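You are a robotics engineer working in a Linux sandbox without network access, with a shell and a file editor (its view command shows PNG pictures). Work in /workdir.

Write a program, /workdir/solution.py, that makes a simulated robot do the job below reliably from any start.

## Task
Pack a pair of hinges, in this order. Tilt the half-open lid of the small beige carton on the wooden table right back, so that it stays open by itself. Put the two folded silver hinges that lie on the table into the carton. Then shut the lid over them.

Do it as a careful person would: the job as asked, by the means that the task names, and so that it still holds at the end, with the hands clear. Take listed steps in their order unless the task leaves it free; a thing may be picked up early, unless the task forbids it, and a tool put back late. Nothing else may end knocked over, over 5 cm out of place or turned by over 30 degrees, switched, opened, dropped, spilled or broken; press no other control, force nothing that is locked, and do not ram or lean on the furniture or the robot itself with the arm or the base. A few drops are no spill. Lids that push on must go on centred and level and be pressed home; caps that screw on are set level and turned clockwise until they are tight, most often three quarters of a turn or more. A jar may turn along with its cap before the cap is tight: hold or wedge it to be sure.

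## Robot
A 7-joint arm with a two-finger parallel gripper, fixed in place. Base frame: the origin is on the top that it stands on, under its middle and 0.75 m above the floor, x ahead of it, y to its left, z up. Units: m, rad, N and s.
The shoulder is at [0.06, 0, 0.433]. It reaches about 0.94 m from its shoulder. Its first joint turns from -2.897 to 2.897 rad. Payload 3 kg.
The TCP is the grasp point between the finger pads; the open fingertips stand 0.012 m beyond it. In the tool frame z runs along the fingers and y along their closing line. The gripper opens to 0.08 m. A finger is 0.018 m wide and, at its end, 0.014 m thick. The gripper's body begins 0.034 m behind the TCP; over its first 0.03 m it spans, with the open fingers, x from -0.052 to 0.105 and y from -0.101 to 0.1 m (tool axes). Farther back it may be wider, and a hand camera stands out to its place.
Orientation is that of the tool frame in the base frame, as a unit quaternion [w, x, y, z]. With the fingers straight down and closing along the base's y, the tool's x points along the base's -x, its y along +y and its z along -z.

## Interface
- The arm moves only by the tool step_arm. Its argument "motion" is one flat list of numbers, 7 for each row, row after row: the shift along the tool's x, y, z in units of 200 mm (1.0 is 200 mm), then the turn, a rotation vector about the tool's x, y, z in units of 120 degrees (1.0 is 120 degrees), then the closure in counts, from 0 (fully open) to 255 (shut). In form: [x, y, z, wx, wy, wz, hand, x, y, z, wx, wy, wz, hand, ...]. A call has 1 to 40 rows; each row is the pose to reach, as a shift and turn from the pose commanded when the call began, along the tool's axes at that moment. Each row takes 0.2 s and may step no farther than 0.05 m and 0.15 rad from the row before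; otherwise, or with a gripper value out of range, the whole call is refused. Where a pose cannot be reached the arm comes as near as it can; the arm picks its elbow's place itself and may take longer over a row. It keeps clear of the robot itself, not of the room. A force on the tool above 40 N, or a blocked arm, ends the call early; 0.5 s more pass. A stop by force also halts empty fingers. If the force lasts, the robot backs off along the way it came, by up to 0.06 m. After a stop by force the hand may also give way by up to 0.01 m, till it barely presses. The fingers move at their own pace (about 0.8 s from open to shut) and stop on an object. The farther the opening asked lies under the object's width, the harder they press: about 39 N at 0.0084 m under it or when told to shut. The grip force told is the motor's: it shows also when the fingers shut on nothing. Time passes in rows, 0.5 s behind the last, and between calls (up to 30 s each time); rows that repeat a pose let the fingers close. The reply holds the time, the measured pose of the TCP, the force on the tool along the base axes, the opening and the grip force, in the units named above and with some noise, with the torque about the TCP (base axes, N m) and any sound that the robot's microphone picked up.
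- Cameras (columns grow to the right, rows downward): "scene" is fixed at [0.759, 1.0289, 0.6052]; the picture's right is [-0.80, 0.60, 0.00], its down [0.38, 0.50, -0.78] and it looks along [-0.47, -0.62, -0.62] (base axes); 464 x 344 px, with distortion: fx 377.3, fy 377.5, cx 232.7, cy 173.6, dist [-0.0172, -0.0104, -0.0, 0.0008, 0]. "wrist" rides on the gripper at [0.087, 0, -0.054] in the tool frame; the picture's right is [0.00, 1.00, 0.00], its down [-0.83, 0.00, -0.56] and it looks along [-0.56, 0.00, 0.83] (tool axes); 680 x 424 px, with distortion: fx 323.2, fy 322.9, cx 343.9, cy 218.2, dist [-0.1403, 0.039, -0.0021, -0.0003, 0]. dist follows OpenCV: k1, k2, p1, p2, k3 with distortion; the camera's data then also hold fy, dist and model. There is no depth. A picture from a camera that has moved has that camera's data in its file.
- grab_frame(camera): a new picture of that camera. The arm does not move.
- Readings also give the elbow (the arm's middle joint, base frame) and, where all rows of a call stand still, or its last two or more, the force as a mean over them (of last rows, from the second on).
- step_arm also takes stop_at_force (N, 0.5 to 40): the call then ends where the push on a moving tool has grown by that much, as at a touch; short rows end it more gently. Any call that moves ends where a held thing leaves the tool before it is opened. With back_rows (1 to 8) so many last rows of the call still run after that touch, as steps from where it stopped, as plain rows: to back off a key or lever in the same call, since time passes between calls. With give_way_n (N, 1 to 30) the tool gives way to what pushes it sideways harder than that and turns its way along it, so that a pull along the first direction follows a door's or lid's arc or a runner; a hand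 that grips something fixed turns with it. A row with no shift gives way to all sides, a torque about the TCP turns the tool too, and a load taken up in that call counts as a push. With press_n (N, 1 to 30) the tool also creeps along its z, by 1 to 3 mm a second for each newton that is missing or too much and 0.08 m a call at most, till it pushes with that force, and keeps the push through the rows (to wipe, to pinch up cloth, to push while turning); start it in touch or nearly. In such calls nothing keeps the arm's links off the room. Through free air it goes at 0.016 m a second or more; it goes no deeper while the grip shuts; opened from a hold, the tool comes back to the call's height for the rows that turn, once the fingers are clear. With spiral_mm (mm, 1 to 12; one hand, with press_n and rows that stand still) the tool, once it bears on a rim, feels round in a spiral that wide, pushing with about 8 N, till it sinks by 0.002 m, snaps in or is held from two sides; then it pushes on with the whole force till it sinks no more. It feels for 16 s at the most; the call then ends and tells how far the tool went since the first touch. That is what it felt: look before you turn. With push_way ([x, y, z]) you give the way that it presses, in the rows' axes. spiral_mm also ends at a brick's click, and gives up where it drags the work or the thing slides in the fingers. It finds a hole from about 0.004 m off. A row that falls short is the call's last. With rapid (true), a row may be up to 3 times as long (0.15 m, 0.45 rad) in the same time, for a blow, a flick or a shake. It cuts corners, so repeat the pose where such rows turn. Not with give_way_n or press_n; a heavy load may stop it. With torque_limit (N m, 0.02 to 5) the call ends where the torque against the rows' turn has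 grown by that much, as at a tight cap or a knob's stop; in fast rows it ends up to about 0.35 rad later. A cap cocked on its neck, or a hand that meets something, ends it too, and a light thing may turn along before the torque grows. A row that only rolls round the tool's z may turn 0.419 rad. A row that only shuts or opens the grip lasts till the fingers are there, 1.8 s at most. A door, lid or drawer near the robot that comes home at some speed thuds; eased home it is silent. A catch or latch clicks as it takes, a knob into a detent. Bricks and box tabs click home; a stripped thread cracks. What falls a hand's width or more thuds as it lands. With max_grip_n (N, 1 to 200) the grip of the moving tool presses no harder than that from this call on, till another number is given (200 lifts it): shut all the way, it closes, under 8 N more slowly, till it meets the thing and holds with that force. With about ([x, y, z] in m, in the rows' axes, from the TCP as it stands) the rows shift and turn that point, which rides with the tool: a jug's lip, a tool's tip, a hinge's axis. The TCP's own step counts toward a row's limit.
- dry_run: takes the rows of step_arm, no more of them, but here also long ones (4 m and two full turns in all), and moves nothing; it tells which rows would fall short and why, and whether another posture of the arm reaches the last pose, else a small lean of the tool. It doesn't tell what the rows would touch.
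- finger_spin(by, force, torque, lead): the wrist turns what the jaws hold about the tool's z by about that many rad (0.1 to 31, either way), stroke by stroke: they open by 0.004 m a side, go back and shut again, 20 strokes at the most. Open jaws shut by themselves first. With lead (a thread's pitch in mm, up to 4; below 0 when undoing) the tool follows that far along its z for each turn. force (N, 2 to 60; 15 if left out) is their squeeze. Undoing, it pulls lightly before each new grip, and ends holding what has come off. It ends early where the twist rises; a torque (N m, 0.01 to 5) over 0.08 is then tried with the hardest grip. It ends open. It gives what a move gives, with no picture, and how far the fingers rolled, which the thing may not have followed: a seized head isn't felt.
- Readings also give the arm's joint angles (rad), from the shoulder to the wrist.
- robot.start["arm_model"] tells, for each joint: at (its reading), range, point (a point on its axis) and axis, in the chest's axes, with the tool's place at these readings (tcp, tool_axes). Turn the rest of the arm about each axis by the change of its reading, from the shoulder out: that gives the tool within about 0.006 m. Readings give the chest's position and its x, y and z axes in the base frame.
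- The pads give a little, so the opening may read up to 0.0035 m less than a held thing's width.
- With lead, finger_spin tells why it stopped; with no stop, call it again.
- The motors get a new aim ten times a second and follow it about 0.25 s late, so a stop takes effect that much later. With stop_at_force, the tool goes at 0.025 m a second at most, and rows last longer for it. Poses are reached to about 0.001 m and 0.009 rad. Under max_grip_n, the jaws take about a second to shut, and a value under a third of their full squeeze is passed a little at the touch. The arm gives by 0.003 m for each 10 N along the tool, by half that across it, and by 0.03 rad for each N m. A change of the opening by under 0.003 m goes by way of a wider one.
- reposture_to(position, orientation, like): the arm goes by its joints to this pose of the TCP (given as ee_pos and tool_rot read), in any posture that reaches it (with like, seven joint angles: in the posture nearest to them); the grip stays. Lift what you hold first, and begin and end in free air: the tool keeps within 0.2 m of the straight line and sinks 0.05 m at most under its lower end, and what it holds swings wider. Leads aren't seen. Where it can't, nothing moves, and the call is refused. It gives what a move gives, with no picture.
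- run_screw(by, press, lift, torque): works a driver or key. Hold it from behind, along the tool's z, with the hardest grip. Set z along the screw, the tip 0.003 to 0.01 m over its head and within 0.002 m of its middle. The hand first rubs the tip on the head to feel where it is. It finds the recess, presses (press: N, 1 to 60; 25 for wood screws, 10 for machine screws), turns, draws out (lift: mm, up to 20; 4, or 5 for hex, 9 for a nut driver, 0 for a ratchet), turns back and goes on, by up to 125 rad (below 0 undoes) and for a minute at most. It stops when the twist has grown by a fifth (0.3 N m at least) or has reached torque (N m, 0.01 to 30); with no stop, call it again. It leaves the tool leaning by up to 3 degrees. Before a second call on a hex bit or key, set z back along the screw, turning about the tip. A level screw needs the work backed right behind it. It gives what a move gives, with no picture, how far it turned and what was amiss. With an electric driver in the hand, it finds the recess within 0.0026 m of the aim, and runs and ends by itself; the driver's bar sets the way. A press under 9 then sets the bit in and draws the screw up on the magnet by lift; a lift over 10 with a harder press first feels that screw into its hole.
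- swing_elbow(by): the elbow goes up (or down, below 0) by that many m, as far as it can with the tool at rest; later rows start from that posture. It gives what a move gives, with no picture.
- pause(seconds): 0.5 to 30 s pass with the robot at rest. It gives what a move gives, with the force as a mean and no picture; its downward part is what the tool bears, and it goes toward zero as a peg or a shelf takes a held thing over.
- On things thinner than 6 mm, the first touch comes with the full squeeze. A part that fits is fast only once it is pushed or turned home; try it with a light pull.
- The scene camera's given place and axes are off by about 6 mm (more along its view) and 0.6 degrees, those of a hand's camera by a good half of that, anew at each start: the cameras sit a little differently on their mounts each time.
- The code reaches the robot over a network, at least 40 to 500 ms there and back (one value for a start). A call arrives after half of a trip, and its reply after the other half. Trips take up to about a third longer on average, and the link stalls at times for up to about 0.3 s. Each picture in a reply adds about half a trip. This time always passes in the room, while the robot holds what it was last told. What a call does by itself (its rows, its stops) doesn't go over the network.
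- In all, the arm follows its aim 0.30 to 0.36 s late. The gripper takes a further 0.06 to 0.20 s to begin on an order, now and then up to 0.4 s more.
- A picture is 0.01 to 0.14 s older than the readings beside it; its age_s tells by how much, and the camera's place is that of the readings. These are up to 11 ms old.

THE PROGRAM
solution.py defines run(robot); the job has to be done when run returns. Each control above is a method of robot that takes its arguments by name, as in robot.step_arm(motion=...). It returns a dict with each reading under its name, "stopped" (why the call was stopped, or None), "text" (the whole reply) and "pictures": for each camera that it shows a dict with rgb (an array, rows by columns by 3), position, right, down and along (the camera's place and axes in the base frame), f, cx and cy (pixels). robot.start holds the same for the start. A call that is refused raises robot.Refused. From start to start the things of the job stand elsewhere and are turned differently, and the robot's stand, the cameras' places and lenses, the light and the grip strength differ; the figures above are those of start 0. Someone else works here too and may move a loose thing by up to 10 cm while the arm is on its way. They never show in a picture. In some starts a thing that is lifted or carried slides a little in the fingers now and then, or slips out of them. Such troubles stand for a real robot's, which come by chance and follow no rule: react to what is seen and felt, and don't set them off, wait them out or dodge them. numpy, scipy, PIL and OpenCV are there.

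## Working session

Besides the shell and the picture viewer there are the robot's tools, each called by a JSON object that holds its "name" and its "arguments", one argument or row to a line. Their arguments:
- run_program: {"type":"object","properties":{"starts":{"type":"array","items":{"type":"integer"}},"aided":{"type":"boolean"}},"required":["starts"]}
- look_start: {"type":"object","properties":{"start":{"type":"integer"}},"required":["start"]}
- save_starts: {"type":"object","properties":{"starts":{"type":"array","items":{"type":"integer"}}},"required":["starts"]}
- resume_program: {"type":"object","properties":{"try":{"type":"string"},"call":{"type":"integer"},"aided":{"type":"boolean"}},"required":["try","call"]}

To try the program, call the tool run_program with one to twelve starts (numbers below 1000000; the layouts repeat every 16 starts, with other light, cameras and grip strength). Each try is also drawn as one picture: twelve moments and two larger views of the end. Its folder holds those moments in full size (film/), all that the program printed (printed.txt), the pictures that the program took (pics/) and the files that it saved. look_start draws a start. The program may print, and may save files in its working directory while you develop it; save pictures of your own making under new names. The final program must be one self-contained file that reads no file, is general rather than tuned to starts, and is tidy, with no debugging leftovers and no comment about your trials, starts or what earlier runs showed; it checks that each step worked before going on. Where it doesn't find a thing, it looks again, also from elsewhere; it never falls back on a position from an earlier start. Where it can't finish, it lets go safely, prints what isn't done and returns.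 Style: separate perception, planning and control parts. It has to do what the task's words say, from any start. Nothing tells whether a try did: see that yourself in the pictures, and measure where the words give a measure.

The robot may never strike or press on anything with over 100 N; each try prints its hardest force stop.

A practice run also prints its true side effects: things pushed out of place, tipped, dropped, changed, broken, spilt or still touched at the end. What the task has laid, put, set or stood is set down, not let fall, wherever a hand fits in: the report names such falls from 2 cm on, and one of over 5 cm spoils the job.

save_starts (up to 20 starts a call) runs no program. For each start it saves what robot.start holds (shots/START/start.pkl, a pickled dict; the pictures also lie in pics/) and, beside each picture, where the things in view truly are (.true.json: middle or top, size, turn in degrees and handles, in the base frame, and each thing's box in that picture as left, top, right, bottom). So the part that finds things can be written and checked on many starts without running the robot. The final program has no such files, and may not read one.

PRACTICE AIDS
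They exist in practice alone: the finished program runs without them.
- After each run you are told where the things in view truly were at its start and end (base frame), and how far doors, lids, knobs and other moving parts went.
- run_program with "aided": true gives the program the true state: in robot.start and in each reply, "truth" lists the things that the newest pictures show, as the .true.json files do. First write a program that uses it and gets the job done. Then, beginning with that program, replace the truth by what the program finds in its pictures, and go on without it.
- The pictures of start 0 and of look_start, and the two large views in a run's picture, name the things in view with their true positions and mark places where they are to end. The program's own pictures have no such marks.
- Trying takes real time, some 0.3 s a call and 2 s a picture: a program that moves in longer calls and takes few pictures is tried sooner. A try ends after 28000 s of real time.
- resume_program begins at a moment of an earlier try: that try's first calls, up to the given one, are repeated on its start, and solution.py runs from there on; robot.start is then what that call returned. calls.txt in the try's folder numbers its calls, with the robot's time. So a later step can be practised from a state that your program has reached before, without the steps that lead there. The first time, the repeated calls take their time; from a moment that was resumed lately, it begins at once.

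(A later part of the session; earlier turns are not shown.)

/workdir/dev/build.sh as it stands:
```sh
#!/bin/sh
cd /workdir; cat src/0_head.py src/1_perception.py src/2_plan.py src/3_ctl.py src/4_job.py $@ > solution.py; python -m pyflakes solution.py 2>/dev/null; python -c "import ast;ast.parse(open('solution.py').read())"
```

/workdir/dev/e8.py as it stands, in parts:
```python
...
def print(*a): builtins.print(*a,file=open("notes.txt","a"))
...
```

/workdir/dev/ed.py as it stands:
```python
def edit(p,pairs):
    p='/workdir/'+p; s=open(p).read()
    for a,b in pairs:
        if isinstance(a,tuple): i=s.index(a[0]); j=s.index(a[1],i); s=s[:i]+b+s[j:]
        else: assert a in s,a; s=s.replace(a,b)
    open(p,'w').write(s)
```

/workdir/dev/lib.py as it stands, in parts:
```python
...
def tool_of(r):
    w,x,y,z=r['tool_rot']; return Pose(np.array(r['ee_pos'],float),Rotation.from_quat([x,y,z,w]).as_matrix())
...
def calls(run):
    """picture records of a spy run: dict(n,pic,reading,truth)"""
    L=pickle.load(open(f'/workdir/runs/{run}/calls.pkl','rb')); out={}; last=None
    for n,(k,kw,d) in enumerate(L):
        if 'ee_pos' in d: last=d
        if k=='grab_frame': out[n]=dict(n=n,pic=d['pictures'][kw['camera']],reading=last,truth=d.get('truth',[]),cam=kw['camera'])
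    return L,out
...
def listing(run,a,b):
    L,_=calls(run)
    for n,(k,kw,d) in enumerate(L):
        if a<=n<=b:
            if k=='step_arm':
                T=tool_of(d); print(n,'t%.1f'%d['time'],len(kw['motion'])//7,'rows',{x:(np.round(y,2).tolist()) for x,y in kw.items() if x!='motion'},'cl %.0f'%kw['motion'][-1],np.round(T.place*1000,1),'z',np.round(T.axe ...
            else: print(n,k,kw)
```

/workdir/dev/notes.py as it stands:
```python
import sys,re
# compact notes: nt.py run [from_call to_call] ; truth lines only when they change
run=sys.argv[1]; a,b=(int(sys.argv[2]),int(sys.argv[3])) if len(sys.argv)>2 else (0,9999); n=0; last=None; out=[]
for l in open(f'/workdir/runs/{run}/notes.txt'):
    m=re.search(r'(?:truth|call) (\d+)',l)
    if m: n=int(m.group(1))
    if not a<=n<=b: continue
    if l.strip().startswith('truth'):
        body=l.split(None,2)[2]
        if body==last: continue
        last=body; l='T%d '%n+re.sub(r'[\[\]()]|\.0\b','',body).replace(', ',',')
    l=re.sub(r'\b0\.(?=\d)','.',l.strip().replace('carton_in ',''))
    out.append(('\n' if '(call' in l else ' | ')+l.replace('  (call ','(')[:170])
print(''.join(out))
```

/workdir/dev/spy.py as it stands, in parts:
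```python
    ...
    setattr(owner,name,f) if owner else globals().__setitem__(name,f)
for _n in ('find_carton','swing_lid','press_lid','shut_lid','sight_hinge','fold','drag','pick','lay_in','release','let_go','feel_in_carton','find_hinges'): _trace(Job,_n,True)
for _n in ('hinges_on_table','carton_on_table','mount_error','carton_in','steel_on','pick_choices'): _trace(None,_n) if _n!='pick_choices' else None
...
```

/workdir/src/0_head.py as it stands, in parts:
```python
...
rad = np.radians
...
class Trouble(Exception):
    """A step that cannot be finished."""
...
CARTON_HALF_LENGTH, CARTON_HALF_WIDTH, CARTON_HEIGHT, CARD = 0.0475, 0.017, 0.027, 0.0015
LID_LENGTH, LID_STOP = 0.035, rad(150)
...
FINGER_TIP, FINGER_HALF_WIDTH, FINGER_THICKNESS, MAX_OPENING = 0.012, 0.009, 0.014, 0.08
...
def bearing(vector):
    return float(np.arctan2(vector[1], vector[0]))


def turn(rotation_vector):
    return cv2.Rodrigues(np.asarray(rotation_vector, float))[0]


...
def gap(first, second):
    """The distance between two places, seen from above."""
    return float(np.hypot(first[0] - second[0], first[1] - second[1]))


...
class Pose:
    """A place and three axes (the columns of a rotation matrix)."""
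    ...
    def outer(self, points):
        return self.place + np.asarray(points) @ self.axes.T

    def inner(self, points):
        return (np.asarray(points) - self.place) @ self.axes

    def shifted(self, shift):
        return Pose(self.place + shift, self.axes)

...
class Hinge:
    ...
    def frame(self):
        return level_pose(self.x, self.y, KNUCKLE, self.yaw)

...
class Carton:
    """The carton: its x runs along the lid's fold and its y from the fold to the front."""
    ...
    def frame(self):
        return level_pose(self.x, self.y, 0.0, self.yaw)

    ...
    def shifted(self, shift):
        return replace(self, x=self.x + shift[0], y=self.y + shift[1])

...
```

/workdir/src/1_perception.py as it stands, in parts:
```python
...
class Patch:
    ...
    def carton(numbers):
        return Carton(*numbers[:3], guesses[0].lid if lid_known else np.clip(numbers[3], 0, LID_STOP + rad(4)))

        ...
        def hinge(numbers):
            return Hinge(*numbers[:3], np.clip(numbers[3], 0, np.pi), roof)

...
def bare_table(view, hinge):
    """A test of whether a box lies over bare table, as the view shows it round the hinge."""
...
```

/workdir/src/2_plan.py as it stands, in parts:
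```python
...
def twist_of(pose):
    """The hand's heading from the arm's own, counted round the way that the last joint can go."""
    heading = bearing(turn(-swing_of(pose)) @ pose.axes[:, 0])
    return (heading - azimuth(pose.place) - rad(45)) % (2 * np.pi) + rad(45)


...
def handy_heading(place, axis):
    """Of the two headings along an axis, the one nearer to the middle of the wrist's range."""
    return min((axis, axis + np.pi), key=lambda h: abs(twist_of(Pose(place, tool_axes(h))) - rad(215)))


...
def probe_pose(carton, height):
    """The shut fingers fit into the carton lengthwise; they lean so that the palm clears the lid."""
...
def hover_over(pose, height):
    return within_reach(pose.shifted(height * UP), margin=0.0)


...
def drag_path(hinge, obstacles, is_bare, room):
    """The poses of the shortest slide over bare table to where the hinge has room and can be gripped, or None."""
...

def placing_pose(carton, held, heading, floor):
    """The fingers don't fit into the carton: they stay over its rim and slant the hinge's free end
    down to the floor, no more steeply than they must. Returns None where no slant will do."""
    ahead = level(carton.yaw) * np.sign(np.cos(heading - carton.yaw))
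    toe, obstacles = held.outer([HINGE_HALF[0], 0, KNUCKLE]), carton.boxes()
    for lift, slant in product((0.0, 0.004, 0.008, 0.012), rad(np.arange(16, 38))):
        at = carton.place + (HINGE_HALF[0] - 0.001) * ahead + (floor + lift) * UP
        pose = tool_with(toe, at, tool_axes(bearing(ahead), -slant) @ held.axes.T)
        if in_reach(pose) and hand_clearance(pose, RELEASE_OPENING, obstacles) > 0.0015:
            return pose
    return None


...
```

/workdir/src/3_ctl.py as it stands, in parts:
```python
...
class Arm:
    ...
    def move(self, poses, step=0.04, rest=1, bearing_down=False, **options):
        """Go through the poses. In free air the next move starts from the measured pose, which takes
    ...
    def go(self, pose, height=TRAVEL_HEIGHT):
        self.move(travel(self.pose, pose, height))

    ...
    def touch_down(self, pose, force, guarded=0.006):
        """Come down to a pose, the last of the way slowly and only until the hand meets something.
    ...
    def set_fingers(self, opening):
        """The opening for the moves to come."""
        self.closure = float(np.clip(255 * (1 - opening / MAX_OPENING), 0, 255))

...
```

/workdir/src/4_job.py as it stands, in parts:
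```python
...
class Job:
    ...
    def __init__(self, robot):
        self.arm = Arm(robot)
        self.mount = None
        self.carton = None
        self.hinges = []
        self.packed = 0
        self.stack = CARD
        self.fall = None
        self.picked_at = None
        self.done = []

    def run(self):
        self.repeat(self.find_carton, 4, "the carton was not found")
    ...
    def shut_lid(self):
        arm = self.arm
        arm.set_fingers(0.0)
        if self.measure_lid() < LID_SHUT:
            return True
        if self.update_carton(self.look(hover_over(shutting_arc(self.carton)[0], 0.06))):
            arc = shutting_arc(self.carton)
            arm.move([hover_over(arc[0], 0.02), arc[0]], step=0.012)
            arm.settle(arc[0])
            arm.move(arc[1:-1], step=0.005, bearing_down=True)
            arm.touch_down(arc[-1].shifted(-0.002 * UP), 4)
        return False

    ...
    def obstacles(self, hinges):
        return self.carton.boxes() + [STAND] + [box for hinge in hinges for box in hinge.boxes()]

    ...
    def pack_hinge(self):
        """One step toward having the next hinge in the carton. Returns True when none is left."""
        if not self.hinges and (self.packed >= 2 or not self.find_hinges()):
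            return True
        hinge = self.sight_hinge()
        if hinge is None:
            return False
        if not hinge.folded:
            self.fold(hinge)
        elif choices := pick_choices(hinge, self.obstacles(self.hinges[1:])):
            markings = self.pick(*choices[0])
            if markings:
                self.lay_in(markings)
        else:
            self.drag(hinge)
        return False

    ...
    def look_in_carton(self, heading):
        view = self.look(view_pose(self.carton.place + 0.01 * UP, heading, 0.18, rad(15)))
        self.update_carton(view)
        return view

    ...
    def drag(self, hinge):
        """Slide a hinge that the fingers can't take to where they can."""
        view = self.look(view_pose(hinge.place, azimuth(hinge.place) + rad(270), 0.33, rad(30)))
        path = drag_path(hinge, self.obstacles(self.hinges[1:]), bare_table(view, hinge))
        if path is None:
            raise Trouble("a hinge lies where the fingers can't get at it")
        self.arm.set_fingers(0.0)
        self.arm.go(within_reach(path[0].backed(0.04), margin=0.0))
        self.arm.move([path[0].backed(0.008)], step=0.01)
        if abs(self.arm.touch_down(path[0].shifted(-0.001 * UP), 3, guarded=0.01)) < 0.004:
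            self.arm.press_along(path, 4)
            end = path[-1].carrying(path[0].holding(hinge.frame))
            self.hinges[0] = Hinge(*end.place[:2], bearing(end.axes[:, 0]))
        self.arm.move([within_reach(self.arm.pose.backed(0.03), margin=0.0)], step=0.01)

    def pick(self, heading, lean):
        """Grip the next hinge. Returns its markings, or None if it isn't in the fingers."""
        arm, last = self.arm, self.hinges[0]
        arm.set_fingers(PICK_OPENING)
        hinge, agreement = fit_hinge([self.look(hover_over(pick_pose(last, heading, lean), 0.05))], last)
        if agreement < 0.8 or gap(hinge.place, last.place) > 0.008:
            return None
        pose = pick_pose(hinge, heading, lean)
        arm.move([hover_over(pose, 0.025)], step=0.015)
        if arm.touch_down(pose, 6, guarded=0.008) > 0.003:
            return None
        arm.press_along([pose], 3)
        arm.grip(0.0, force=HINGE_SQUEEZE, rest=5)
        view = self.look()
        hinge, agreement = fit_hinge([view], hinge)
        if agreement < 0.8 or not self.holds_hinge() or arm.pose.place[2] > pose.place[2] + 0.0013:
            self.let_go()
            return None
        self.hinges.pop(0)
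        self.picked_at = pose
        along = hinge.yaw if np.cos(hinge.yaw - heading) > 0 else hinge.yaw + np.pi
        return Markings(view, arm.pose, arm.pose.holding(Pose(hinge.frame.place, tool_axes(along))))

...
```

View /workdir/dev/m.png

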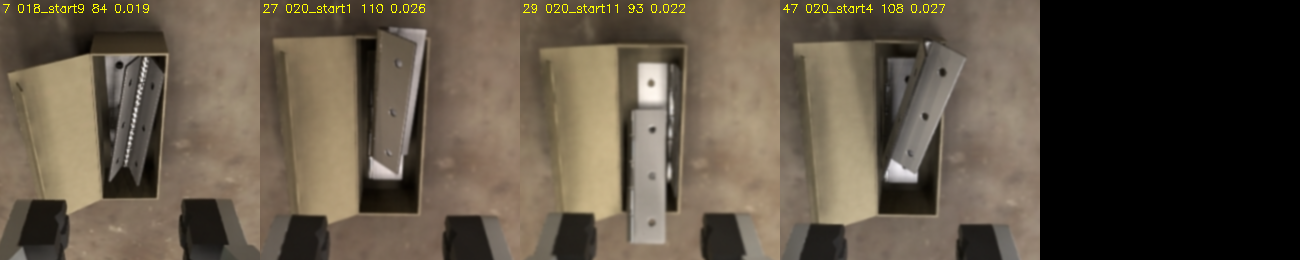

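```bash
cd /workdir && python - <<'E'
exec(open('dev/ed.py').read())
edit('src/2_plan.py',[('''def placing_pose(''','''def towing_path(carton, hinge):
    """The shut fingers, just inside the carton, draw it by its end wall a little away from a hinge."""
    away = -carton.frame.axes[:, 0] * np.sign(carton.frame.inner(hinge.place)[0])
    play = CARTON_HALF_LENGTH - CARD - FINGER_THICKNESS
    return [probe_pose(carton.shifted(distance * away), 0.018) for distance in (play - 0.008, play + 0.02)]


def placing_pose(''')])
edit('src/4_job.py',[
('''        path = drag_path(hinge, self.obstacles(self.hinges[1:]), bare_table(view, hinge))
        if path is None:
            raise Trouble("a hinge lies where the fingers can't get at it")
''','''        path = drag_path(hinge, self.obstacles(self.hinges[1:]), bare_table(view, hinge), 0.005 if hinge.folded else 0.04)
        if path is None:
            return self.make_room(hinge)
'''),
('''    def pick(self, heading, lean):''','''    def make_room(self, hinge):
        """The last resort, taken once: shift the carton where it is in the hand's way."""
        if self.towed or gap(hinge.place, self.carton.place) > 0.16:
            raise Trouble("a hinge lies where the fingers can't get at it")
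        self.look_in_carton(handy_heading(self.carton.place, self.carton.yaw))
        start, end = towing_path(self.carton, hinge)
        self.arm.set_fingers(0.0)
        self.arm.go(hover_over(start, 0.03))
        if self.arm.touch_down(start, 4, guarded=0.02) < 0.003:
            self.towed, self.carton = True, self.carton.shifted(0.7 * (end.place - start.place))
            self.arm.move([end], step=0.004, stop_at_force=6)
        self.arm.move([hover_over(self.arm.pose, 0.04)], step=0.01)

    def pick(self, heading, lean):'''),
('''        self.picked_at = None
        self.done = []''','''        self.picked_at = None
        self.misses = 0
        self.towed = False
        self.done = []'''),
('''            markings = self.pick(*choices[0])
            if markings:
''','''            markings = self.pick(*choices[self.misses // 2 % len(choices)])
            self.misses = 0 if markings else self.misses + 1
            if markings:
'''),
('arm.move(arc[1:-1], step=0.005, bearing_down=True)','arm.move(arc[1:-1], step=0.005, bearing_down=True, stop_at_force=12)'),
])
edit('dev/spy.py',[("'drag','pick'","'drag','make_room','pick'")])
E
dev/build.sh dev/spy.py; cat > dev/res.py <<'E'
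import sys,glob,pickle,re,numpy as np
# one line per try of a run: events and the end state
for r in sorted(glob.glob(f'/workdir/runs/{sys.argv[1]}_*'),key=lambda r:int(r.split('start')[-1])):
    N=open(r+'/notes.txt').read(); ev=re.findall(r'^(\w+)  \(call (\d+), t=(\d+)',N,re.M)
    short=dict(find_carton='F',swing_lid='sw',press_lid='pr',shut_lid='SH',sight_hinge='s',pick='P',lay_in='L',release='R',let_go='lg')
    print(r.split('/')[-1],' '.join(short.get(e[0],e[0]+e[1]) for e in ev),'t',ev[-1][2],[ (m[0],m[1][:30]) for m in re.findall(r'! call (\d+) (.*)',N) if 'touch' not in m[1] and 'grown' not in m[1]][:6],open(r+'/printed.txt').read().replace('\n',' ')[:200].replace('Both hinges are in the carton and its lid is shut.','OK'))
E
```

```text
(no output)
```

{"name": "run_program", "arguments": {
  "starts": [25,16,18,19,21,22,26,28],
  "aided": true
}}

```text
start 25: the program ran to its end; ended at 256 s after 98 calls; force stops 0; side effects: none; picture: runs/022_start25/film.png
truly, at the start (base frame, m): carton lid middle [0.572, 0.489, 0.045], turned to 65.0 degrees (shut 0.0, open 150.0); butt hinge middle [0.65, 0.57, 0.003], turned 72.0 degrees; hinge carton top [0.566, 0.495, 0.001], turned -135.0 degrees; butt hinge middle [0.224, 0.311, 0.003], turned 56.0 degrees; hinge leaf middle [0.223, 0.309, 0.005], turned to 180.0 degrees (shut 180.0, open 0.0); twin electrodes middle [0.702, 0.146, 0.135], slid to -0.0 (shut 0.0, open 0.031); welding shuttle middle [0.649, 0.143, 0.028], slid to 0.0 (shut 0.0, open 0.105); hinge carton middle [0.566, 0.495, 0.014], turned -135.0 degrees; steel flap blank middle [0.46, 0.0, 0.001], turned -114.0 degrees; bench welder main switch middle [0.62, -0.008, 0.106], turned to 0.0 degrees (shut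 0.0, open 90.0); steel flap blank middle [0.366, -0.047, 0.001], turned -148.0 degrees; bench welder heat dial middle [0.572, -0.056, 0.106], turned to 0.0 degrees (shut -50.0, open 50.0); bench welder counter reset button middle [0.525, -0.105, 0.107], slid to -0.0 (shut 0.0, open 0.003)
truly, at the end (base frame, m): carton lid middle [0.561, 0.501, 0.027], turned to -0.0 degrees (shut 0.0, open 150.0); hinge carton top [0.563, 0.499, 0.001], turned -135.0 degrees; hinge carton middle [0.563, 0.499, 0.014], turned -135.0 degrees; twin electrodes middle [0.702, 0.146, 0.135], slid to -0.0 (shut 0.0, open 0.031); welding shuttle middle [0.649, 0.143, 0.028], slid to 0.0 (shut 0.0, open 0.105)
truly, parts that move: carton lid turns from 0 (shut) to 150 (open) degrees: 65 at the start, -0 to 150 on the way, -0 at the end; hinge leaf turns from 180 (shut) to 0 (open) degrees: 180 at the start, 179.9 to 180 on the way, 179.9 at the end; twin electrodes slides from 0 (shut) to 31 (open) mm: -0 at the start, -0 to -0 on the way, -0 at the end; welding shuttle slides from 0 (shut) to 105 (open) mm: 0 at the start, 0 to 0 on the way, 0 at the end; bench welder main switch turns from 0 (shut) to 90 (open) degrees: 0 at the start, 0 to 0 on the way, 0 at the end; bench welder heat dial turns from -50 (shut) to 50 (open) degrees: 0 at the start, 0 to 0 on the way, 0 at the end; bench welder counter reset button slides from 0 (shut) to 3 (open) mm: -0 at the start, -0 to -0 on the way, -0 at the end; hinge leaf turns from 180 (shut) to 0 (open) degrees: 180 at the start, 180 to 180 on the way, 180 at the end
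Both hinges are in the carton and its lid is shut.

start 16: the program ran to its end; ended at 208 s after 95 calls; force stops 0; side effects: none; picture: runs/022_start16/film.png
truly, at the start (base frame, m): carton lid middle [0.431, 0.347, 0.045], turned to 65.0 degrees (shut 0.0, open 150.0); butt hinge middle [0.605, 0.628, 0.003], turned -41.0 degrees; hinge carton top [0.424, 0.354, 0.001], turned -135.0 degrees; butt hinge middle [0.376, 0.435, 0.003], turned -101.0 degrees; hinge leaf middle [0.377, 0.437, 0.005], turned to 180.0 degrees (shut 180.0, open 0.0); hinge carton middle [0.424, 0.354, 0.014], turned -135.0 degrees
truly, at the end (base frame, m): carton lid middle [0.417, 0.363, 0.027], turned to -0.0 degrees (shut 0.0, open 150.0); hinge carton top [0.419, 0.361, 0.001], turned -136.0 degrees; hinge carton middle [0.419, 0.361, 0.014], turned -136.0 degrees; twin electrodes middle [0.561, 0.005, 0.135], slid to -0.0 (shut 0.0, open 0.031); welding shuttle middle [0.507, 0.002, 0.028], slid to 0.0 (shut 0.0, open 0.105)
truly, parts that move: carton lid turns from 0 (shut) to 150 (open) degrees: 65 at the start, -0 to 150 on the way, -0 at the end; hinge leaf turns from 180 (shut) to 0 (open) degrees: 180 at the start, 180 to 180 on the way, 180 at the end; hinge leaf turns from 180 (shut) to 0 (open) degrees: 180 at the start, 180 to 180 on the way, 180 at the end; hinge leaf turns from 180 (shut) to 0 (open) degrees: 180 at the start, 180 to 180 on the way, 180 at the end; twin electrodes slides from 0 (shut) to 31 (open) mm: -0 at the start, -0 to -0 on the way, -0 at the end; welding shuttle slides from 0 (shut) to 105 (open) mm: 0 at the start, 0 to 0 on the way, 0 at the end; hinge leaf turns from 180 (shut) to 0 (open) degrees: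 180 at the start, 180 to 180 on the way, 180 at the end; hinge leaf turns from 180 (shut) to 0 (open) degrees: 180 at the start, 180 to 180 on the way, 180 at the end
Both hinges are in the carton and its lid is shut.

start 18: the program ran to its end; ended at 212 s after 95 calls; force stops 0; side effects: none; picture: runs/022_start18/film.png
truly, at the start (base frame, m): carton lid middle [0.501, 0.418, 0.045], turned to 65.0 degrees (shut 0.0, open 150.0); butt hinge middle [0.545, 0.572, 0.003], turned 128.0 degrees; hinge carton top [0.495, 0.424, 0.001], turned -135.0 degrees; butt hinge middle [0.262, 0.278, 0.003], turned 22.0 degrees; hinge leaf middle [0.26, 0.277, 0.005], turned to 180.0 degrees (shut 180.0, open 0.0); hinge carton middle [0.495, 0.424, 0.014], turned -135.0 degrees; hinge leaf middle [0.546, 0.571, 0.005], turned to 180.0 degrees (shut 180.0, open 0.0); twin electrodes middle [0.631, 0.076, 0.135], slid to -0.0 (shut 0.0, open 0.031); welding shuttle middle [0.578, 0.073, 0.028], slid to 0.0 (shut 0.0, open 0.105)
truly, at the end (base frame, m): carton lid middle [0.49, 0.429, 0.027], turned to -0.0 degrees (shut 0.0, open 150.0); hinge carton top [0.492, 0.427, 0.001], turned -135.0 degrees; hinge carton middle [0.492, 0.427, 0.014], turned -135.0 degrees; welding shuttle middle [0.578, 0.073, 0.028], slid to 0.0 (shut 0.0, open 0.105)
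truly, parts that move: carton lid turns from 0 (shut) to 150 (open) degrees: 65 at the start, -0 to 150 on the way, -0 at the end; hinge leaf turns from 180 (shut) to 0 (open) degrees: 180 at the start, 180 to 180 on the way, 180 at the end; hinge leaf turns from 180 (shut) to 0 (open) degrees: 180 at the start, 180 to 180 on the way, 180 at the end; twin electrodes slides from 0 (shut) to 31 (open) mm: -0 at the start, -0 to -0 on the way, -0 at the end; welding shuttle slides from 0 (shut) to 105 (open) mm: 0 at the start, 0 to 0 on the way, 0 at the end; hinge leaf turns from 180 (shut) to 0 (open) degrees: 179.8 at the start, 179.8 to 179.8 on the way, 179.8 at the end; hinge leaf turns from 180 (shut) to 0 (open) degrees: 179.7 at the start, 179.7 to 179.7 on the way, 179.7 at the end; hinge leaf turns from 180 (shut) to 0 (open) degrees: 179.7 at the start, 179.7 to 179.7 on the way, 179.7 at the end
Both hinges are in the carton and its lid is shut.

start 19: the program ran to its end; ended at 241 s after 95 calls; force stops 0; side effects: none; picture: runs/022_start19/film.png
truly, at the start (base frame, m): carton lid middle [0.431, 0.347, 0.045], turned to 65.0 degrees (shut 0.0, open 150.0); butt hinge middle [0.609, 0.51, 0.003], turned -57.0 degrees; hinge carton top [0.424, 0.354, 0.001], turned -135.0 degrees; butt hinge middle [0.353, 0.452, 0.003], turned 149.0 degrees; twin electrodes middle [0.561, 0.005, 0.135], slid to -0.0 (shut 0.0, open 0.031); welding shuttle middle [0.507, 0.002, 0.028], slid to 0.0 (shut 0.0, open 0.105); hinge carton middle [0.424, 0.354, 0.014], turned -135.0 degrees; bench welder main switch middle [0.479, -0.149, 0.106], turned to 0.0 degrees (shut 0.0, open 90.0); hinge leaf middle [0.354, 0.451, 0.005], turned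 to 180.0 degrees (shut 180.0, open 0.0)
truly, at the end (base frame, m): carton lid middle [0.421, 0.358, 0.027], turned to -0.0 degrees (shut 0.0, open 150.0); hinge carton top [0.423, 0.356, 0.001], turned -135.0 degrees; hinge carton middle [0.423, 0.356, 0.014], turned -135.0 degrees; twin electrodes middle [0.561, 0.005, 0.135], slid to -0.0 (shut 0.0, open 0.031); welding shuttle middle [0.507, 0.002, 0.028], slid to 0.0 (shut 0.0, open 0.105)
truly, parts that move: carton lid turns from 0 (shut) to 150 (open) degrees: 65 at the start, -0 to 150 on the way, -0 at the end; twin electrodes slides from 0 (shut) to 31 (open) mm: -0 at the start, -0 to -0 on the way, -0 at the end; welding shuttle slides from 0 (shut) to 105 (open) mm: 0 at the start, 0 to 0 on the way, 0 at the end; bench welder main switch turns from 0 (shut) to 90 (open) degrees: 0 at the start, 0 to 0 on the way, 0 at the end; hinge leaf turns from 180 (shut) to 0 (open) degrees: 180 at the start, 180 to 180 on the way, 180 at the end; hinge leaf turns from 180 (shut) to 0 (open) degrees: 180 at the start, 180 to 180 on the way, 180 at the end; hinge leaf turns from 180 (shut) to 0 (open) degrees: 180 at the start, 180 to 180 on the way, 180 at the end; hinge leaf turns from 180 (shut) to 0 (open) degrees: 180 at the start, 180 to 180 on the way, 180 at the end
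Both hinges are in the carton and its lid is shut.

start 21: the program ran to its end; ended at 265 s after 118 calls; force stops 1, the hardest at 40 N; side effects: carton was pushed out of place; picture: runs/022_start21/film.png
truly, at the start (base frame, m): carton lid middle [0.431, 0.347, 0.045], turned to 65.0 degrees (shut 0.0, open 150.0); butt hinge middle [0.475, 0.491, 0.003], turned -125.0 degrees; hinge carton top [0.424, 0.354, 0.001], turned -135.0 degrees; butt hinge middle [0.488, 0.308, 0.003], turned -36.0 degrees; twin electrodes middle [0.561, 0.005, 0.135], slid to -0.0 (shut 0.0, open 0.031); bench welder main switch middle [0.479, -0.149, 0.106], turned to 0.0 degrees (shut 0.0, open 90.0); welding shuttle middle [0.507, 0.002, 0.028], slid to 0.0 (shut 0.0, open 0.105); bench welder weld button middle [0.474, -0.247, 0.211], slid to -0.0 (shut 0.0, open 0.005); bench welder heat dial middle [0.43, -0.197, 0.106], turned to 0.0 degrees (shut -50.0, open 50.0); bench welder counter reset button middle [0.384, -0.247, 0.107], slid to -0.0 (shut 0.0, open 0.003); steel flap blank middle [0.318, -0.141, 0.001], turned -114.0 degrees; hinge leaf middle [0.486, 0.309, 0.005], turned to 180.0 degrees (shut 180.0, open 0.0); hinge carton middle [0.424, 0.354, 0.014], turned -135.0 degrees
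truly, at the end (base frame, m): carton lid middle [0.384, 0.32, 0.027], turned to -0.0 degrees (shut 0.0, open 150.0); hinge carton top [0.386, 0.32, 0.001], turned -81.0 degrees; hinge carton middle [0.386, 0.32, 0.014], turned -81.0 degrees; twin electrodes middle [0.561, 0.005, 0.135], slid to -0.0 (shut 0.0, open 0.031); welding shuttle middle [0.507, 0.002, 0.028], slid to 0.0 (shut 0.0, open 0.105)
truly, parts that move: carton lid turns from 0 (shut) to 150 (open) degrees: 65 at the start, -0 to 150 on the way, -0 at the end; twin electrodes slides from 0 (shut) to 31 (open) mm: -0 at the start, -0 to -0 on the way, -0 at the end; bench welder main switch turns from 0 (shut) to 90 (open) degrees: 0 at the start, 0 to 0 on the way, 0 at the end; welding shuttle slides from 0 (shut) to 105 (open) mm: 0 at the start, 0 to 0 on the way, 0 at the end; bench welder weld button slides from 0 (shut) to 5 (open) mm: -0 at the start, -0 to -0 on the way, -0 at the end; bench welder heat dial turns from -50 (shut) to 50 (open) degrees: 0 at the start, 0 to 0 on the way, 0 at the end; bench welder counter reset button slides from 0 (shut) to 3 (open) mm: -0 at the start, -0 to -0 on the way, -0 at the end; hinge leaf turns from 180 (shut) to 0 (open) degrees: 180 at the start, 180 to 180 on the way, 180 at the end
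Trying again: stopped in row 1: the force on the tool passed its limit at 40 N (the readings are from after the stop); the commanded pose is now the measured one
Both hinges are in the carton and its lid is shut.

start 22: the program ran to its end; ended at 229 s after 103 calls; force stops 0; side effects: none; picture: runs/022_start22/film.png
truly, at the start (base frame, m): carton lid middle [0.395, 0.312, 0.045], turned to 65.0 degrees (shut 0.0, open 150.0); butt hinge middle [0.542, 0.662, 0.003], turned 131.0 degrees; hinge carton top [0.389, 0.318, 0.001], turned -135.0 degrees; butt hinge middle [0.336, 0.259, 0.003], turned 52.0 degrees; hinge carton middle [0.389, 0.318, 0.014], turned -135.0 degrees; hinge leaf middle [0.335, 0.258, 0.005], turned to 180.0 degrees (shut 180.0, open 0.0); twin electrodes middle [0.525, -0.03, 0.135], slid to -0.0 (shut 0.0, open 0.031); welding shuttle middle [0.472, -0.033, 0.028], slid to 0.0 (shut 0.0, open 0.105)
truly, at the end (base frame, m): carton lid middle [0.384, 0.322, 0.027], turned to -0.0 degrees (shut 0.0, open 150.0); hinge carton top [0.386, 0.321, 0.001], turned -135.0 degrees; hinge carton middle [0.386, 0.321, 0.014], turned -135.0 degrees; welding shuttle middle [0.472, -0.033, 0.028], slid to 0.0 (shut 0.0, open 0.105)
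truly, parts that move: carton lid turns from 0 (shut) to 150 (open) degrees: 65 at the start, -0 to 150 on the way, -0 at the end; hinge leaf turns from 180 (shut) to 0 (open) degrees: 180 at the start, 180 to 180 on the way, 180 at the end; twin electrodes slides from 0 (shut) to 31 (open) mm: -0 at the start, -0 to -0 on the way, -0 at the end; welding shuttle slides from 0 (shut) to 105 (open) mm: 0 at the start, 0 to 0 on the way, 0 at the end; hinge leaf turns from 180 (shut) to 0 (open) degrees: 180 at the start, 180 to 180 on the way, 180 at the end; hinge leaf turns from 180 (shut) to 0 (open) degrees: 180 at the start, 180 to 180 on the way, 180 at the end; hinge leaf turns from 180 (shut) to 0 (open) degrees: 179.6 at the start, 179.6 to 179.6 on the way, 179.6 at the end; hinge leaf turns from 180 (shut) to 0 (open) degrees: 179.5 at the start, 179.5 to 179.5 on the way, 179.5 at the end
Both hinges are in the carton and its lid is shut.

start 26: the program ran to its end; ended at 239 s after 93 calls; force stops 0; side effects: none; picture: runs/022_start26/film.png
truly, at the start (base frame, m): carton lid middle [0.395, 0.312, 0.045], turned to 65.0 degrees (shut 0.0, open 150.0); butt hinge middle [0.3, 0.428, 0.003], turned -57.0 degrees; hinge carton top [0.389, 0.318, 0.001], turned -135.0 degrees; butt hinge middle [0.28, 0.264, 0.003], turned 37.0 degrees; hinge leaf middle [0.299, 0.43, 0.005], turned to 180.0 degrees (shut 180.0, open 0.0); hinge leaf middle [0.278, 0.263, 0.005], turned to 180.0 degrees (shut 180.0, open 0.0); hinge carton middle [0.389, 0.318, 0.014], turned -135.0 degrees
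truly, at the end (base frame, m): carton lid middle [0.38, 0.328, 0.027], turned to -0.0 degrees (shut 0.0, open 150.0); hinge carton top [0.381, 0.326, 0.001], turned -136.0 degrees; hinge carton middle [0.381, 0.326, 0.014], turned -136.0 degrees; welding shuttle middle [0.472, -0.033, 0.028], slid to 0.0 (shut 0.0, open 0.105)
truly, parts that move: carton lid turns from 0 (shut) to 150 (open) degrees: 65 at the start, -0 to 150 on the way, -0 at the end; hinge leaf turns from 180 (shut) to 0 (open) degrees: 180 at the start, 180 to 180 on the way, 180 at the end; hinge leaf turns from 180 (shut) to 0 (open) degrees: 180 at the start, 180 to 180 on the way, 180 at the end; twin electrodes slides from 0 (shut) to 31 (open) mm: -0 at the start, -0 to -0 on the way, -0 at the end; welding shuttle slides from 0 (shut) to 105 (open) mm: 0 at the start, 0 to 0 on the way, 0 at the end; hinge leaf turns from 180 (shut) to 0 (open) degrees: 179.9 at the start, 179.9 to 179.9 on the way, 179.9 at the end; hinge leaf turns from 180 (shut) to 0 (open) degrees: 179.9 at the start, 179.9 to 179.9 on the way, 179.9 at the end; hinge leaf turns from 180 (shut) to 0 (open) degrees: 179.8 at the start, 179.8 to 179.8 on the way, 179.8 at the end
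Both hinges are in the carton and its lid is shut.

start 28: the program ran to its end; ended at 208 s after 91 calls; force stops 0; side effects: none; picture: runs/022_start28/film.png
truly, at the start (base frame, m): carton lid middle [0.55, -0.059, 0.045], turned to 65.0 degrees (shut 0.0, open 150.0); butt hinge middle [0.742, -0.14, 0.003], turned 163.0 degrees; hinge carton top [0.55, -0.05, 0.001], turned 180.0 degrees; butt hinge middle [0.3, 0.01, 0.003], turned 134.0 degrees; twin electrodes middle [0.4, -0.393, 0.135], slid to -0.0 (shut 0.0, open 0.031); welding shuttle middle [0.36, -0.357, 0.028], slid to 0.0 (shut 0.0, open 0.105); hinge carton middle [0.55, -0.05, 0.014], turned 180.0 degrees; bench welder main switch middle [0.233, -0.444, 0.106], turned to 0.0 degrees (shut 0.0, open 90.0); hinge leaf middle [0.743, -0.14, 0.005], turned to 180.0 degrees (shut 180.0, open 0.0); hinge leaf middle [0.301, 0.009, 0.005], turned to 180.0 degrees (shut 180.0, open 0.0); bench welder heat dial middle [0.165, -0.444, 0.106], turned to 0.0 degrees (shut -50.0, open 50.0); bench welder weld button middle [0.16, -0.51, 0.211], slid to -0.0 (shut 0.0, open 0.005)
truly, at the end (base frame, m): carton lid middle [0.551, -0.044, 0.027], turned to -0.0 degrees (shut 0.0, open 150.0); hinge carton top [0.551, -0.046, 0.001], turned -180.0 degrees; hinge carton middle [0.551, -0.046, 0.014], turned -180.0 degrees; twin electrodes middle [0.4, -0.393, 0.135], slid to -0.0 (shut 0.0, open 0.031); welding shuttle middle [0.36, -0.357, 0.028], slid to 0.0 (shut 0.0, open 0.105)
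truly, parts that move: carton lid turns from 0 (shut) to 150 (open) degrees: 65 at the start, -0 to 150 on the way, -0 at the end; twin electrodes slides from 0 (shut) to 31 (open) mm: -0 at the start, -0 to -0 on the way, -0 at the end; welding shuttle slides from 0 (shut) to 105 (open) mm: 0 at the start, 0 to 0 on the way, 0 at the end; bench welder main switch turns from 0 (shut) to 90 (open) degrees: 0 at the start, 0 to 0 on the way, 0 at the end; hinge leaf turns from 180 (shut) to 0 (open) degrees: 180 at the start, 180 to 180 on the way, 180 at the end; hinge leaf turns from 180 (shut) to 0 (open) degrees: 180 at the start, 180 to 180 on the way, 180 at the end; bench welder heat dial turns from -50 (shut) to 50 (open) degrees: 0 at the start, 0 to 0 on the way, 0 at the end; bench welder weld button slides from 0 (shut) to 5 (open) mm: -0 at the start, -0 to -0 on the way, -0 at the end
Both hinges are in the carton and its lid is shut.
```

```bash
cd /workdir && python dev/res.py 022; python dev/notes.py 022_start21 33 100
```

```text
022_start16 F sw pr s P L R s P L R SH SH lg t 202 [('89', 'stopped in row 3: the force on')] OK 
022_start18 F sw pr s P L R s P L R SH SH lg t 206 [('66', 'stopped in row 4: the force on'), ('89', 'stopped in row 3: the force on')] OK 
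022_start19 F sw pr s P L R s P L R SH SH lg t 236 [('89', 'stopped in row 3: the force on')] OK 
022_start21 F sw pr s P lg s P L R s drag68 s P L R SH SH lg t 258 [('44', 'stopped in row 1: the force on'), ('74', 'stopped in row 4: the force on'), ('112', 'stopped in row 3: the force on')] Trying again: stopped in row 1: the force on the tool passed its limit at 40 N (the readings are from after the stop); the commanded pose is now the measured one Both hinges are in the carton and its 
022_start22 F sw pr s P L R s drag58 s P L R SH SH lg t 222 [('63', 'stopped in row 5: the force on'), ('97', 'stopped in row 3: the force on')] OK 
022_start25 F sw pr s drag35 s P L R s P L R SH SH lg t 249 [('40', 'stopped in row 5: the force on'), ('92', 'stopped in row 3: the force on')] OK 
022_start26 F sw pr s P L R s P L R SH SH lg t 232 [('87', 'stopped in row 3: the force on')] OK 
022_start28 F sw pr s P L R s P L R SH SH lg t 201 [('63', 'stopped in row 4: the force on'), ('85', 'stopped in row 3: the force on')] OK 
 | T33 .422,.357,45 150 .475,.491,.003,145,0,.488,.308,.003,54,0 | C(.4235,.3577,45.5,lid 151.7)
sight_hinge(33, t=84) | C(.4244,.3587,45.2,lid 150.0)
pick(35, t=90) | touch_down 6.13e-05 | ! call 44 stopped in row 1: the force on the tool passed its limit at 40 N (the  [-.4, -.2, 1.9]
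let_go(44, t=102)
sight_hinge(46, t=106) | C(.4245,.3584,45.2,lid 150.0)
pick(48, t=108) | touch_down .000461 | T56 .422,.357,45 150 .477,.492,.003,145,0,.488,.308,.003,54,0
lay_in(56, t=120) | T58 .422,.357,45 150 .384,.398,.014,46,9,.488,.308,.003,54,0 175.9 | follow [P(.0292,-.0003,.0156 p8) .877] | C(.4229,.3583,45.4,lid 150.0) | touch_down -.000287 | T61 .422,.357,45 150 .426,.362,.025,46,33,.488,.308,.003,54,0 176 | follow [P(.0295,-.0005,.0144 p6) .542] | C(.4243,.3574,46.0,lid 150.0)
release(61, t=132) | T65 .422,.357,45 150 .423,.359,.004,46,0,.488,.308,.003,54,0 | C(.4240,.3577,45.3,lid 150.0) | steel_on [.00131 1.72e-06]
sight_hinge(65, t=140) | C(.4238,.3567,45.7,lid 150.0)
drag(68, t=148) | ! call 74 stopped in row 4: the force on the tool changed by as much as was aske [-.3, .0, .4] | touch_down .00146
sight_hinge(76, t=173) | T78 .422,.357,45 150 .423,.359,.004,46,0,.509,.317,.003,54,0 | C(.4237,.3568,45.6,lid 150.0)
pick(78, t=178) | touch_down .000446 | T88 .422,.357,45 150 .423,.359,.004,46,0,.508,.317,.003,54,0
lay_in(88, t=192) | T90 .383,.318,103 127.3 .382,.321,.004,104,0,.383,.395,.025,45,20 | follow [P(.0265,.0009,.0239 p19) .821] | C(.4094,.3251,105.0,lid 150.0) | T92 .383,.318,103 127.3 .382,.321,.004,104,0,.353,.31,.028,104,22 177.7 | follow [P(.0270,-.0006,.0242 p22) .844] | C(.3867,.3199,104.5,lid 150.0) | T94 .383,.318,103 127.3 .382,.321,.004,104,0,.332,.304,.027,104,22 177.6 | follow [P(.0272,-.0002,.0247 p22) .803] | C(.3839,.3189,103.1,lid 150.0) | touch_down .000109 | T97 .383,.318,103 127.3 .382,.321,.004,104,0,.383,.316,.025,103,22 177.6 | follow [P(.0272,-.0001,.0240 p22) .827] | C(.3833,.3189,104.1,lid 150.0)
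release(97, t=217)
```

```bash
cd /workdir && python - <<'E'
exec(open('/workdir/dev/lib.py').read())
listing('022_start21',38,46); listing('022_start21',78,90)
L,P=calls('022_start21')
print(L[44][2]['text'][:900])
# the commanded path of call 89
T=tool_of(L[87][2]) if 'ee_pos' in L[87][2] else None
rows=np.array(L[89][1]['motion']).reshape(-1,7)
c=Carton(.422,.357,rad(45),LID_STOP)
print('joints',L[87][2]['joint angles'],L[89][2]['joint angles'])
for r in rows:
    p=Pose(T.outer(r[:3]*0.2),T.axes@turn(r[3:6]*rad(120)))
    print((c.frame.inner(p.place)*1000).round(),np.degrees(bearing(p.axes[:,0])-c.yaw).round(),np.degrees(twist_of(p)).round())
E
```

```text
38 t94.2 3 rows {} cl 140 [452.7 508.1  37. ] z [ 0.08 -0.05 -1.  ] F [-0.1, 0.1, 0.1] w 0.0358 0.0 
39 t95.5 3 rows {} cl 140 [453.4 507.7  20.9] z [ 0.07 -0.05 -1.  ] F [0.2, -0.5, -0.2] w 0.0358 0.1 
40 t96.7 2 rows {} cl 140 [453.3 507.7  20.8] z [ 0.06 -0.05 -1.  ] F [0.5, -0.2, -0.4] w 0.0358 0.0 
41 t97.8 2 rows {} cl 140 [454.1 509.7  20.7] z [ 0.08 -0.05 -1.  ] F [0.5, 0.0, -0.1] w 0.0358 0.1 
42 t99.3 4 rows {'stop_at_force': 6} cl 140 [452.9 509.2  12.8] z [ 0.07 -0.05 -1.  ] F [-0.4, -0.3, 2.6] w 0.0361 0.0 
43 t101.5 7 rows {'press_n': 3, 'push_way': [-0.09, -0.0, 1.0]} cl 140 [452.9 509.2  12.8] z [ 0.07 -0.05 -1.  ] F [-0.5, -0.6, 3.7] w 0.0361 0.3 
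44 t102.4 6 rows {'max_grip_n': 14} cl 255 [452.8 509.2  12.8] z [ 0.07 -0.05 -1.  ] F [-0.4, -0.2, 1.9] w 0.0302 0.1 stopped in row 1: the force on the tool 
45 t104.1 4 rows {'max_grip_n': 200} cl 120 [452.8 509.2  12.8] z [ 0.07 -0.05 -1.  ] F [0.6, 0.0, 0.4] w 0.0422 0.0 
46 t106.2 7 rows {'max_grip_n': 200} cl 120 [453.9 508.   91. ] z [ 0.07 -0.05 -1.  ] F [-0.2, -0.3, -0.4] w 0.0422 0.0 
78 grab_frame {'camera': 'wrist'}
79 t180.0 6 rows {} cl 140 [527.9 344.3  64.8] z [-0.2  -0.27 -0.94] F [0.3, -0.6, -0.5] w 0.0359 0.1 
80 grab_frame {'camera': 'wrist'}
81 t181.6 3 rows {} cl 140 [528.6 345.9  39.1] z [-0.2  -0.28 -0.94] F [0.4, 0.7, 0.1] w 0.0359 0.0 
82 t182.9 3 rows {} cl 140 [528.7 344.1  23.6] z [-0.2  -0.28 -0.94] F [-0.5, -0.3, 0.2] w 0.0359 0.0 
83 t184.1 2 rows {} cl 140 [528.8 344.3  21.4] z [-0.2  -0.27 -0.94] F [0.4, 0.1, 0.1] w 0.0359 0.1 
84 t185.2 2 rows {} cl 140 [527.9 344.5  22.3] z [-0.2  -0.28 -0.94] F [0.4, -0.5, 0.0] w 0.0359 0.0 
85 t186.8 4 rows {'stop_at_force': 6} cl 140 [528.1 344.8  14.8] z [-0.2  -0.28 -0.94] F [0.1, 1.3, -0.4] w 0.0359 0.1 
86 t188.9 7 rows {'press_n': 3, 'push_way': [-0.34, 0.0, 0.94]} cl 140 [528.2 344.8  14.6] z [-0.2  -0.27 -0.94] F [0.1, -1.3, 3.5] w 0.0359 0.1 
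87 t191.6 6 rows {'max_grip_n': 14} cl 255 [528.4 345.3  14.6] z [-0.2  -0.27 -0.94] F [-1.2, -0.7, 3.2] w 0.0211 13.4 
88 grab_frame {'camera': 'wrist'}
89 t196.6 18 rows {} cl 255 [402.3 415.7  48.4] z [ 0.  0. -1.] F [0.0, 0.7, -0.4] w 0.0211 13.2 
90 grab_frame {'camera': 'wrist'}
time: 102.4
ee_pos: [0.4528, 0.5092, 0.0128]
tool_rot: [0.012, 0.953, -0.301, 0.039]
contact_force: [-0.4, -0.2, 1.9]
mean force: [-0.31, -0.91, 3.87]
torque: [0.0, -0.03, 0.01]
gripper_width: 0.0302
gripper_force: 0.1
joint angles: [0.361, 1.19, 0.616, 1.59, -1.089, 0.744, -0.977]
elbow: [0.3421, 0.1561, 0.4873]
joints allow a turn about the tool's z of: [4.189, -2.618]
chest position: [-0.0001, -0.0, 0.4329]
chest axes: [[1.0, 0.0, 0.0], [0.0, 1.0, 0.0], [0.0, 0.0, 1.0]]
stops so far: 1, the hardest at 40 N
stopped in row 1: the force on the tool passed its limit at 40 N (the readings are from after the stop); the commanded pose is now the measured one
joints [0.194, 1.11, 0.517, 1.606, -0.733, 0.995, 0.145] [0.312, 0.864, 0.468, 2.066, -0.949, 0.436, 0.742]
[ 67. -83.  31.] -171.0 197.0
[ 75. -65.  32.] -172.0 195.0
[ 83. -48.  37.] -173.0 192.0
[ 91. -30.  68.] -174.0 190.0
[ 99. -12.  68.] -175.0 187.0
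[107.   5.  68.] -176.0 184.0
[115.  23.  64.] -177.0 182.0
[122.  40.  64.] -178.0 179.0
[130.  58.  50.] -179.0 177.0
[138.  75.  50.] -180.0 174.0
[138.  75.  50.] -180.0 174.0
[119.  72.  50.] -180.0 174.0
[101.  69.  50.] -180.0 174.0
[83. 66. 50.] -180.0 174.0
[64. 63. 49.] -180.0 174.0
[46. 60. 49.] -180.0 175.0
[28. 57. 49.] -180.0 175.0
[28. 57. 49.] -180.0 175.0
```

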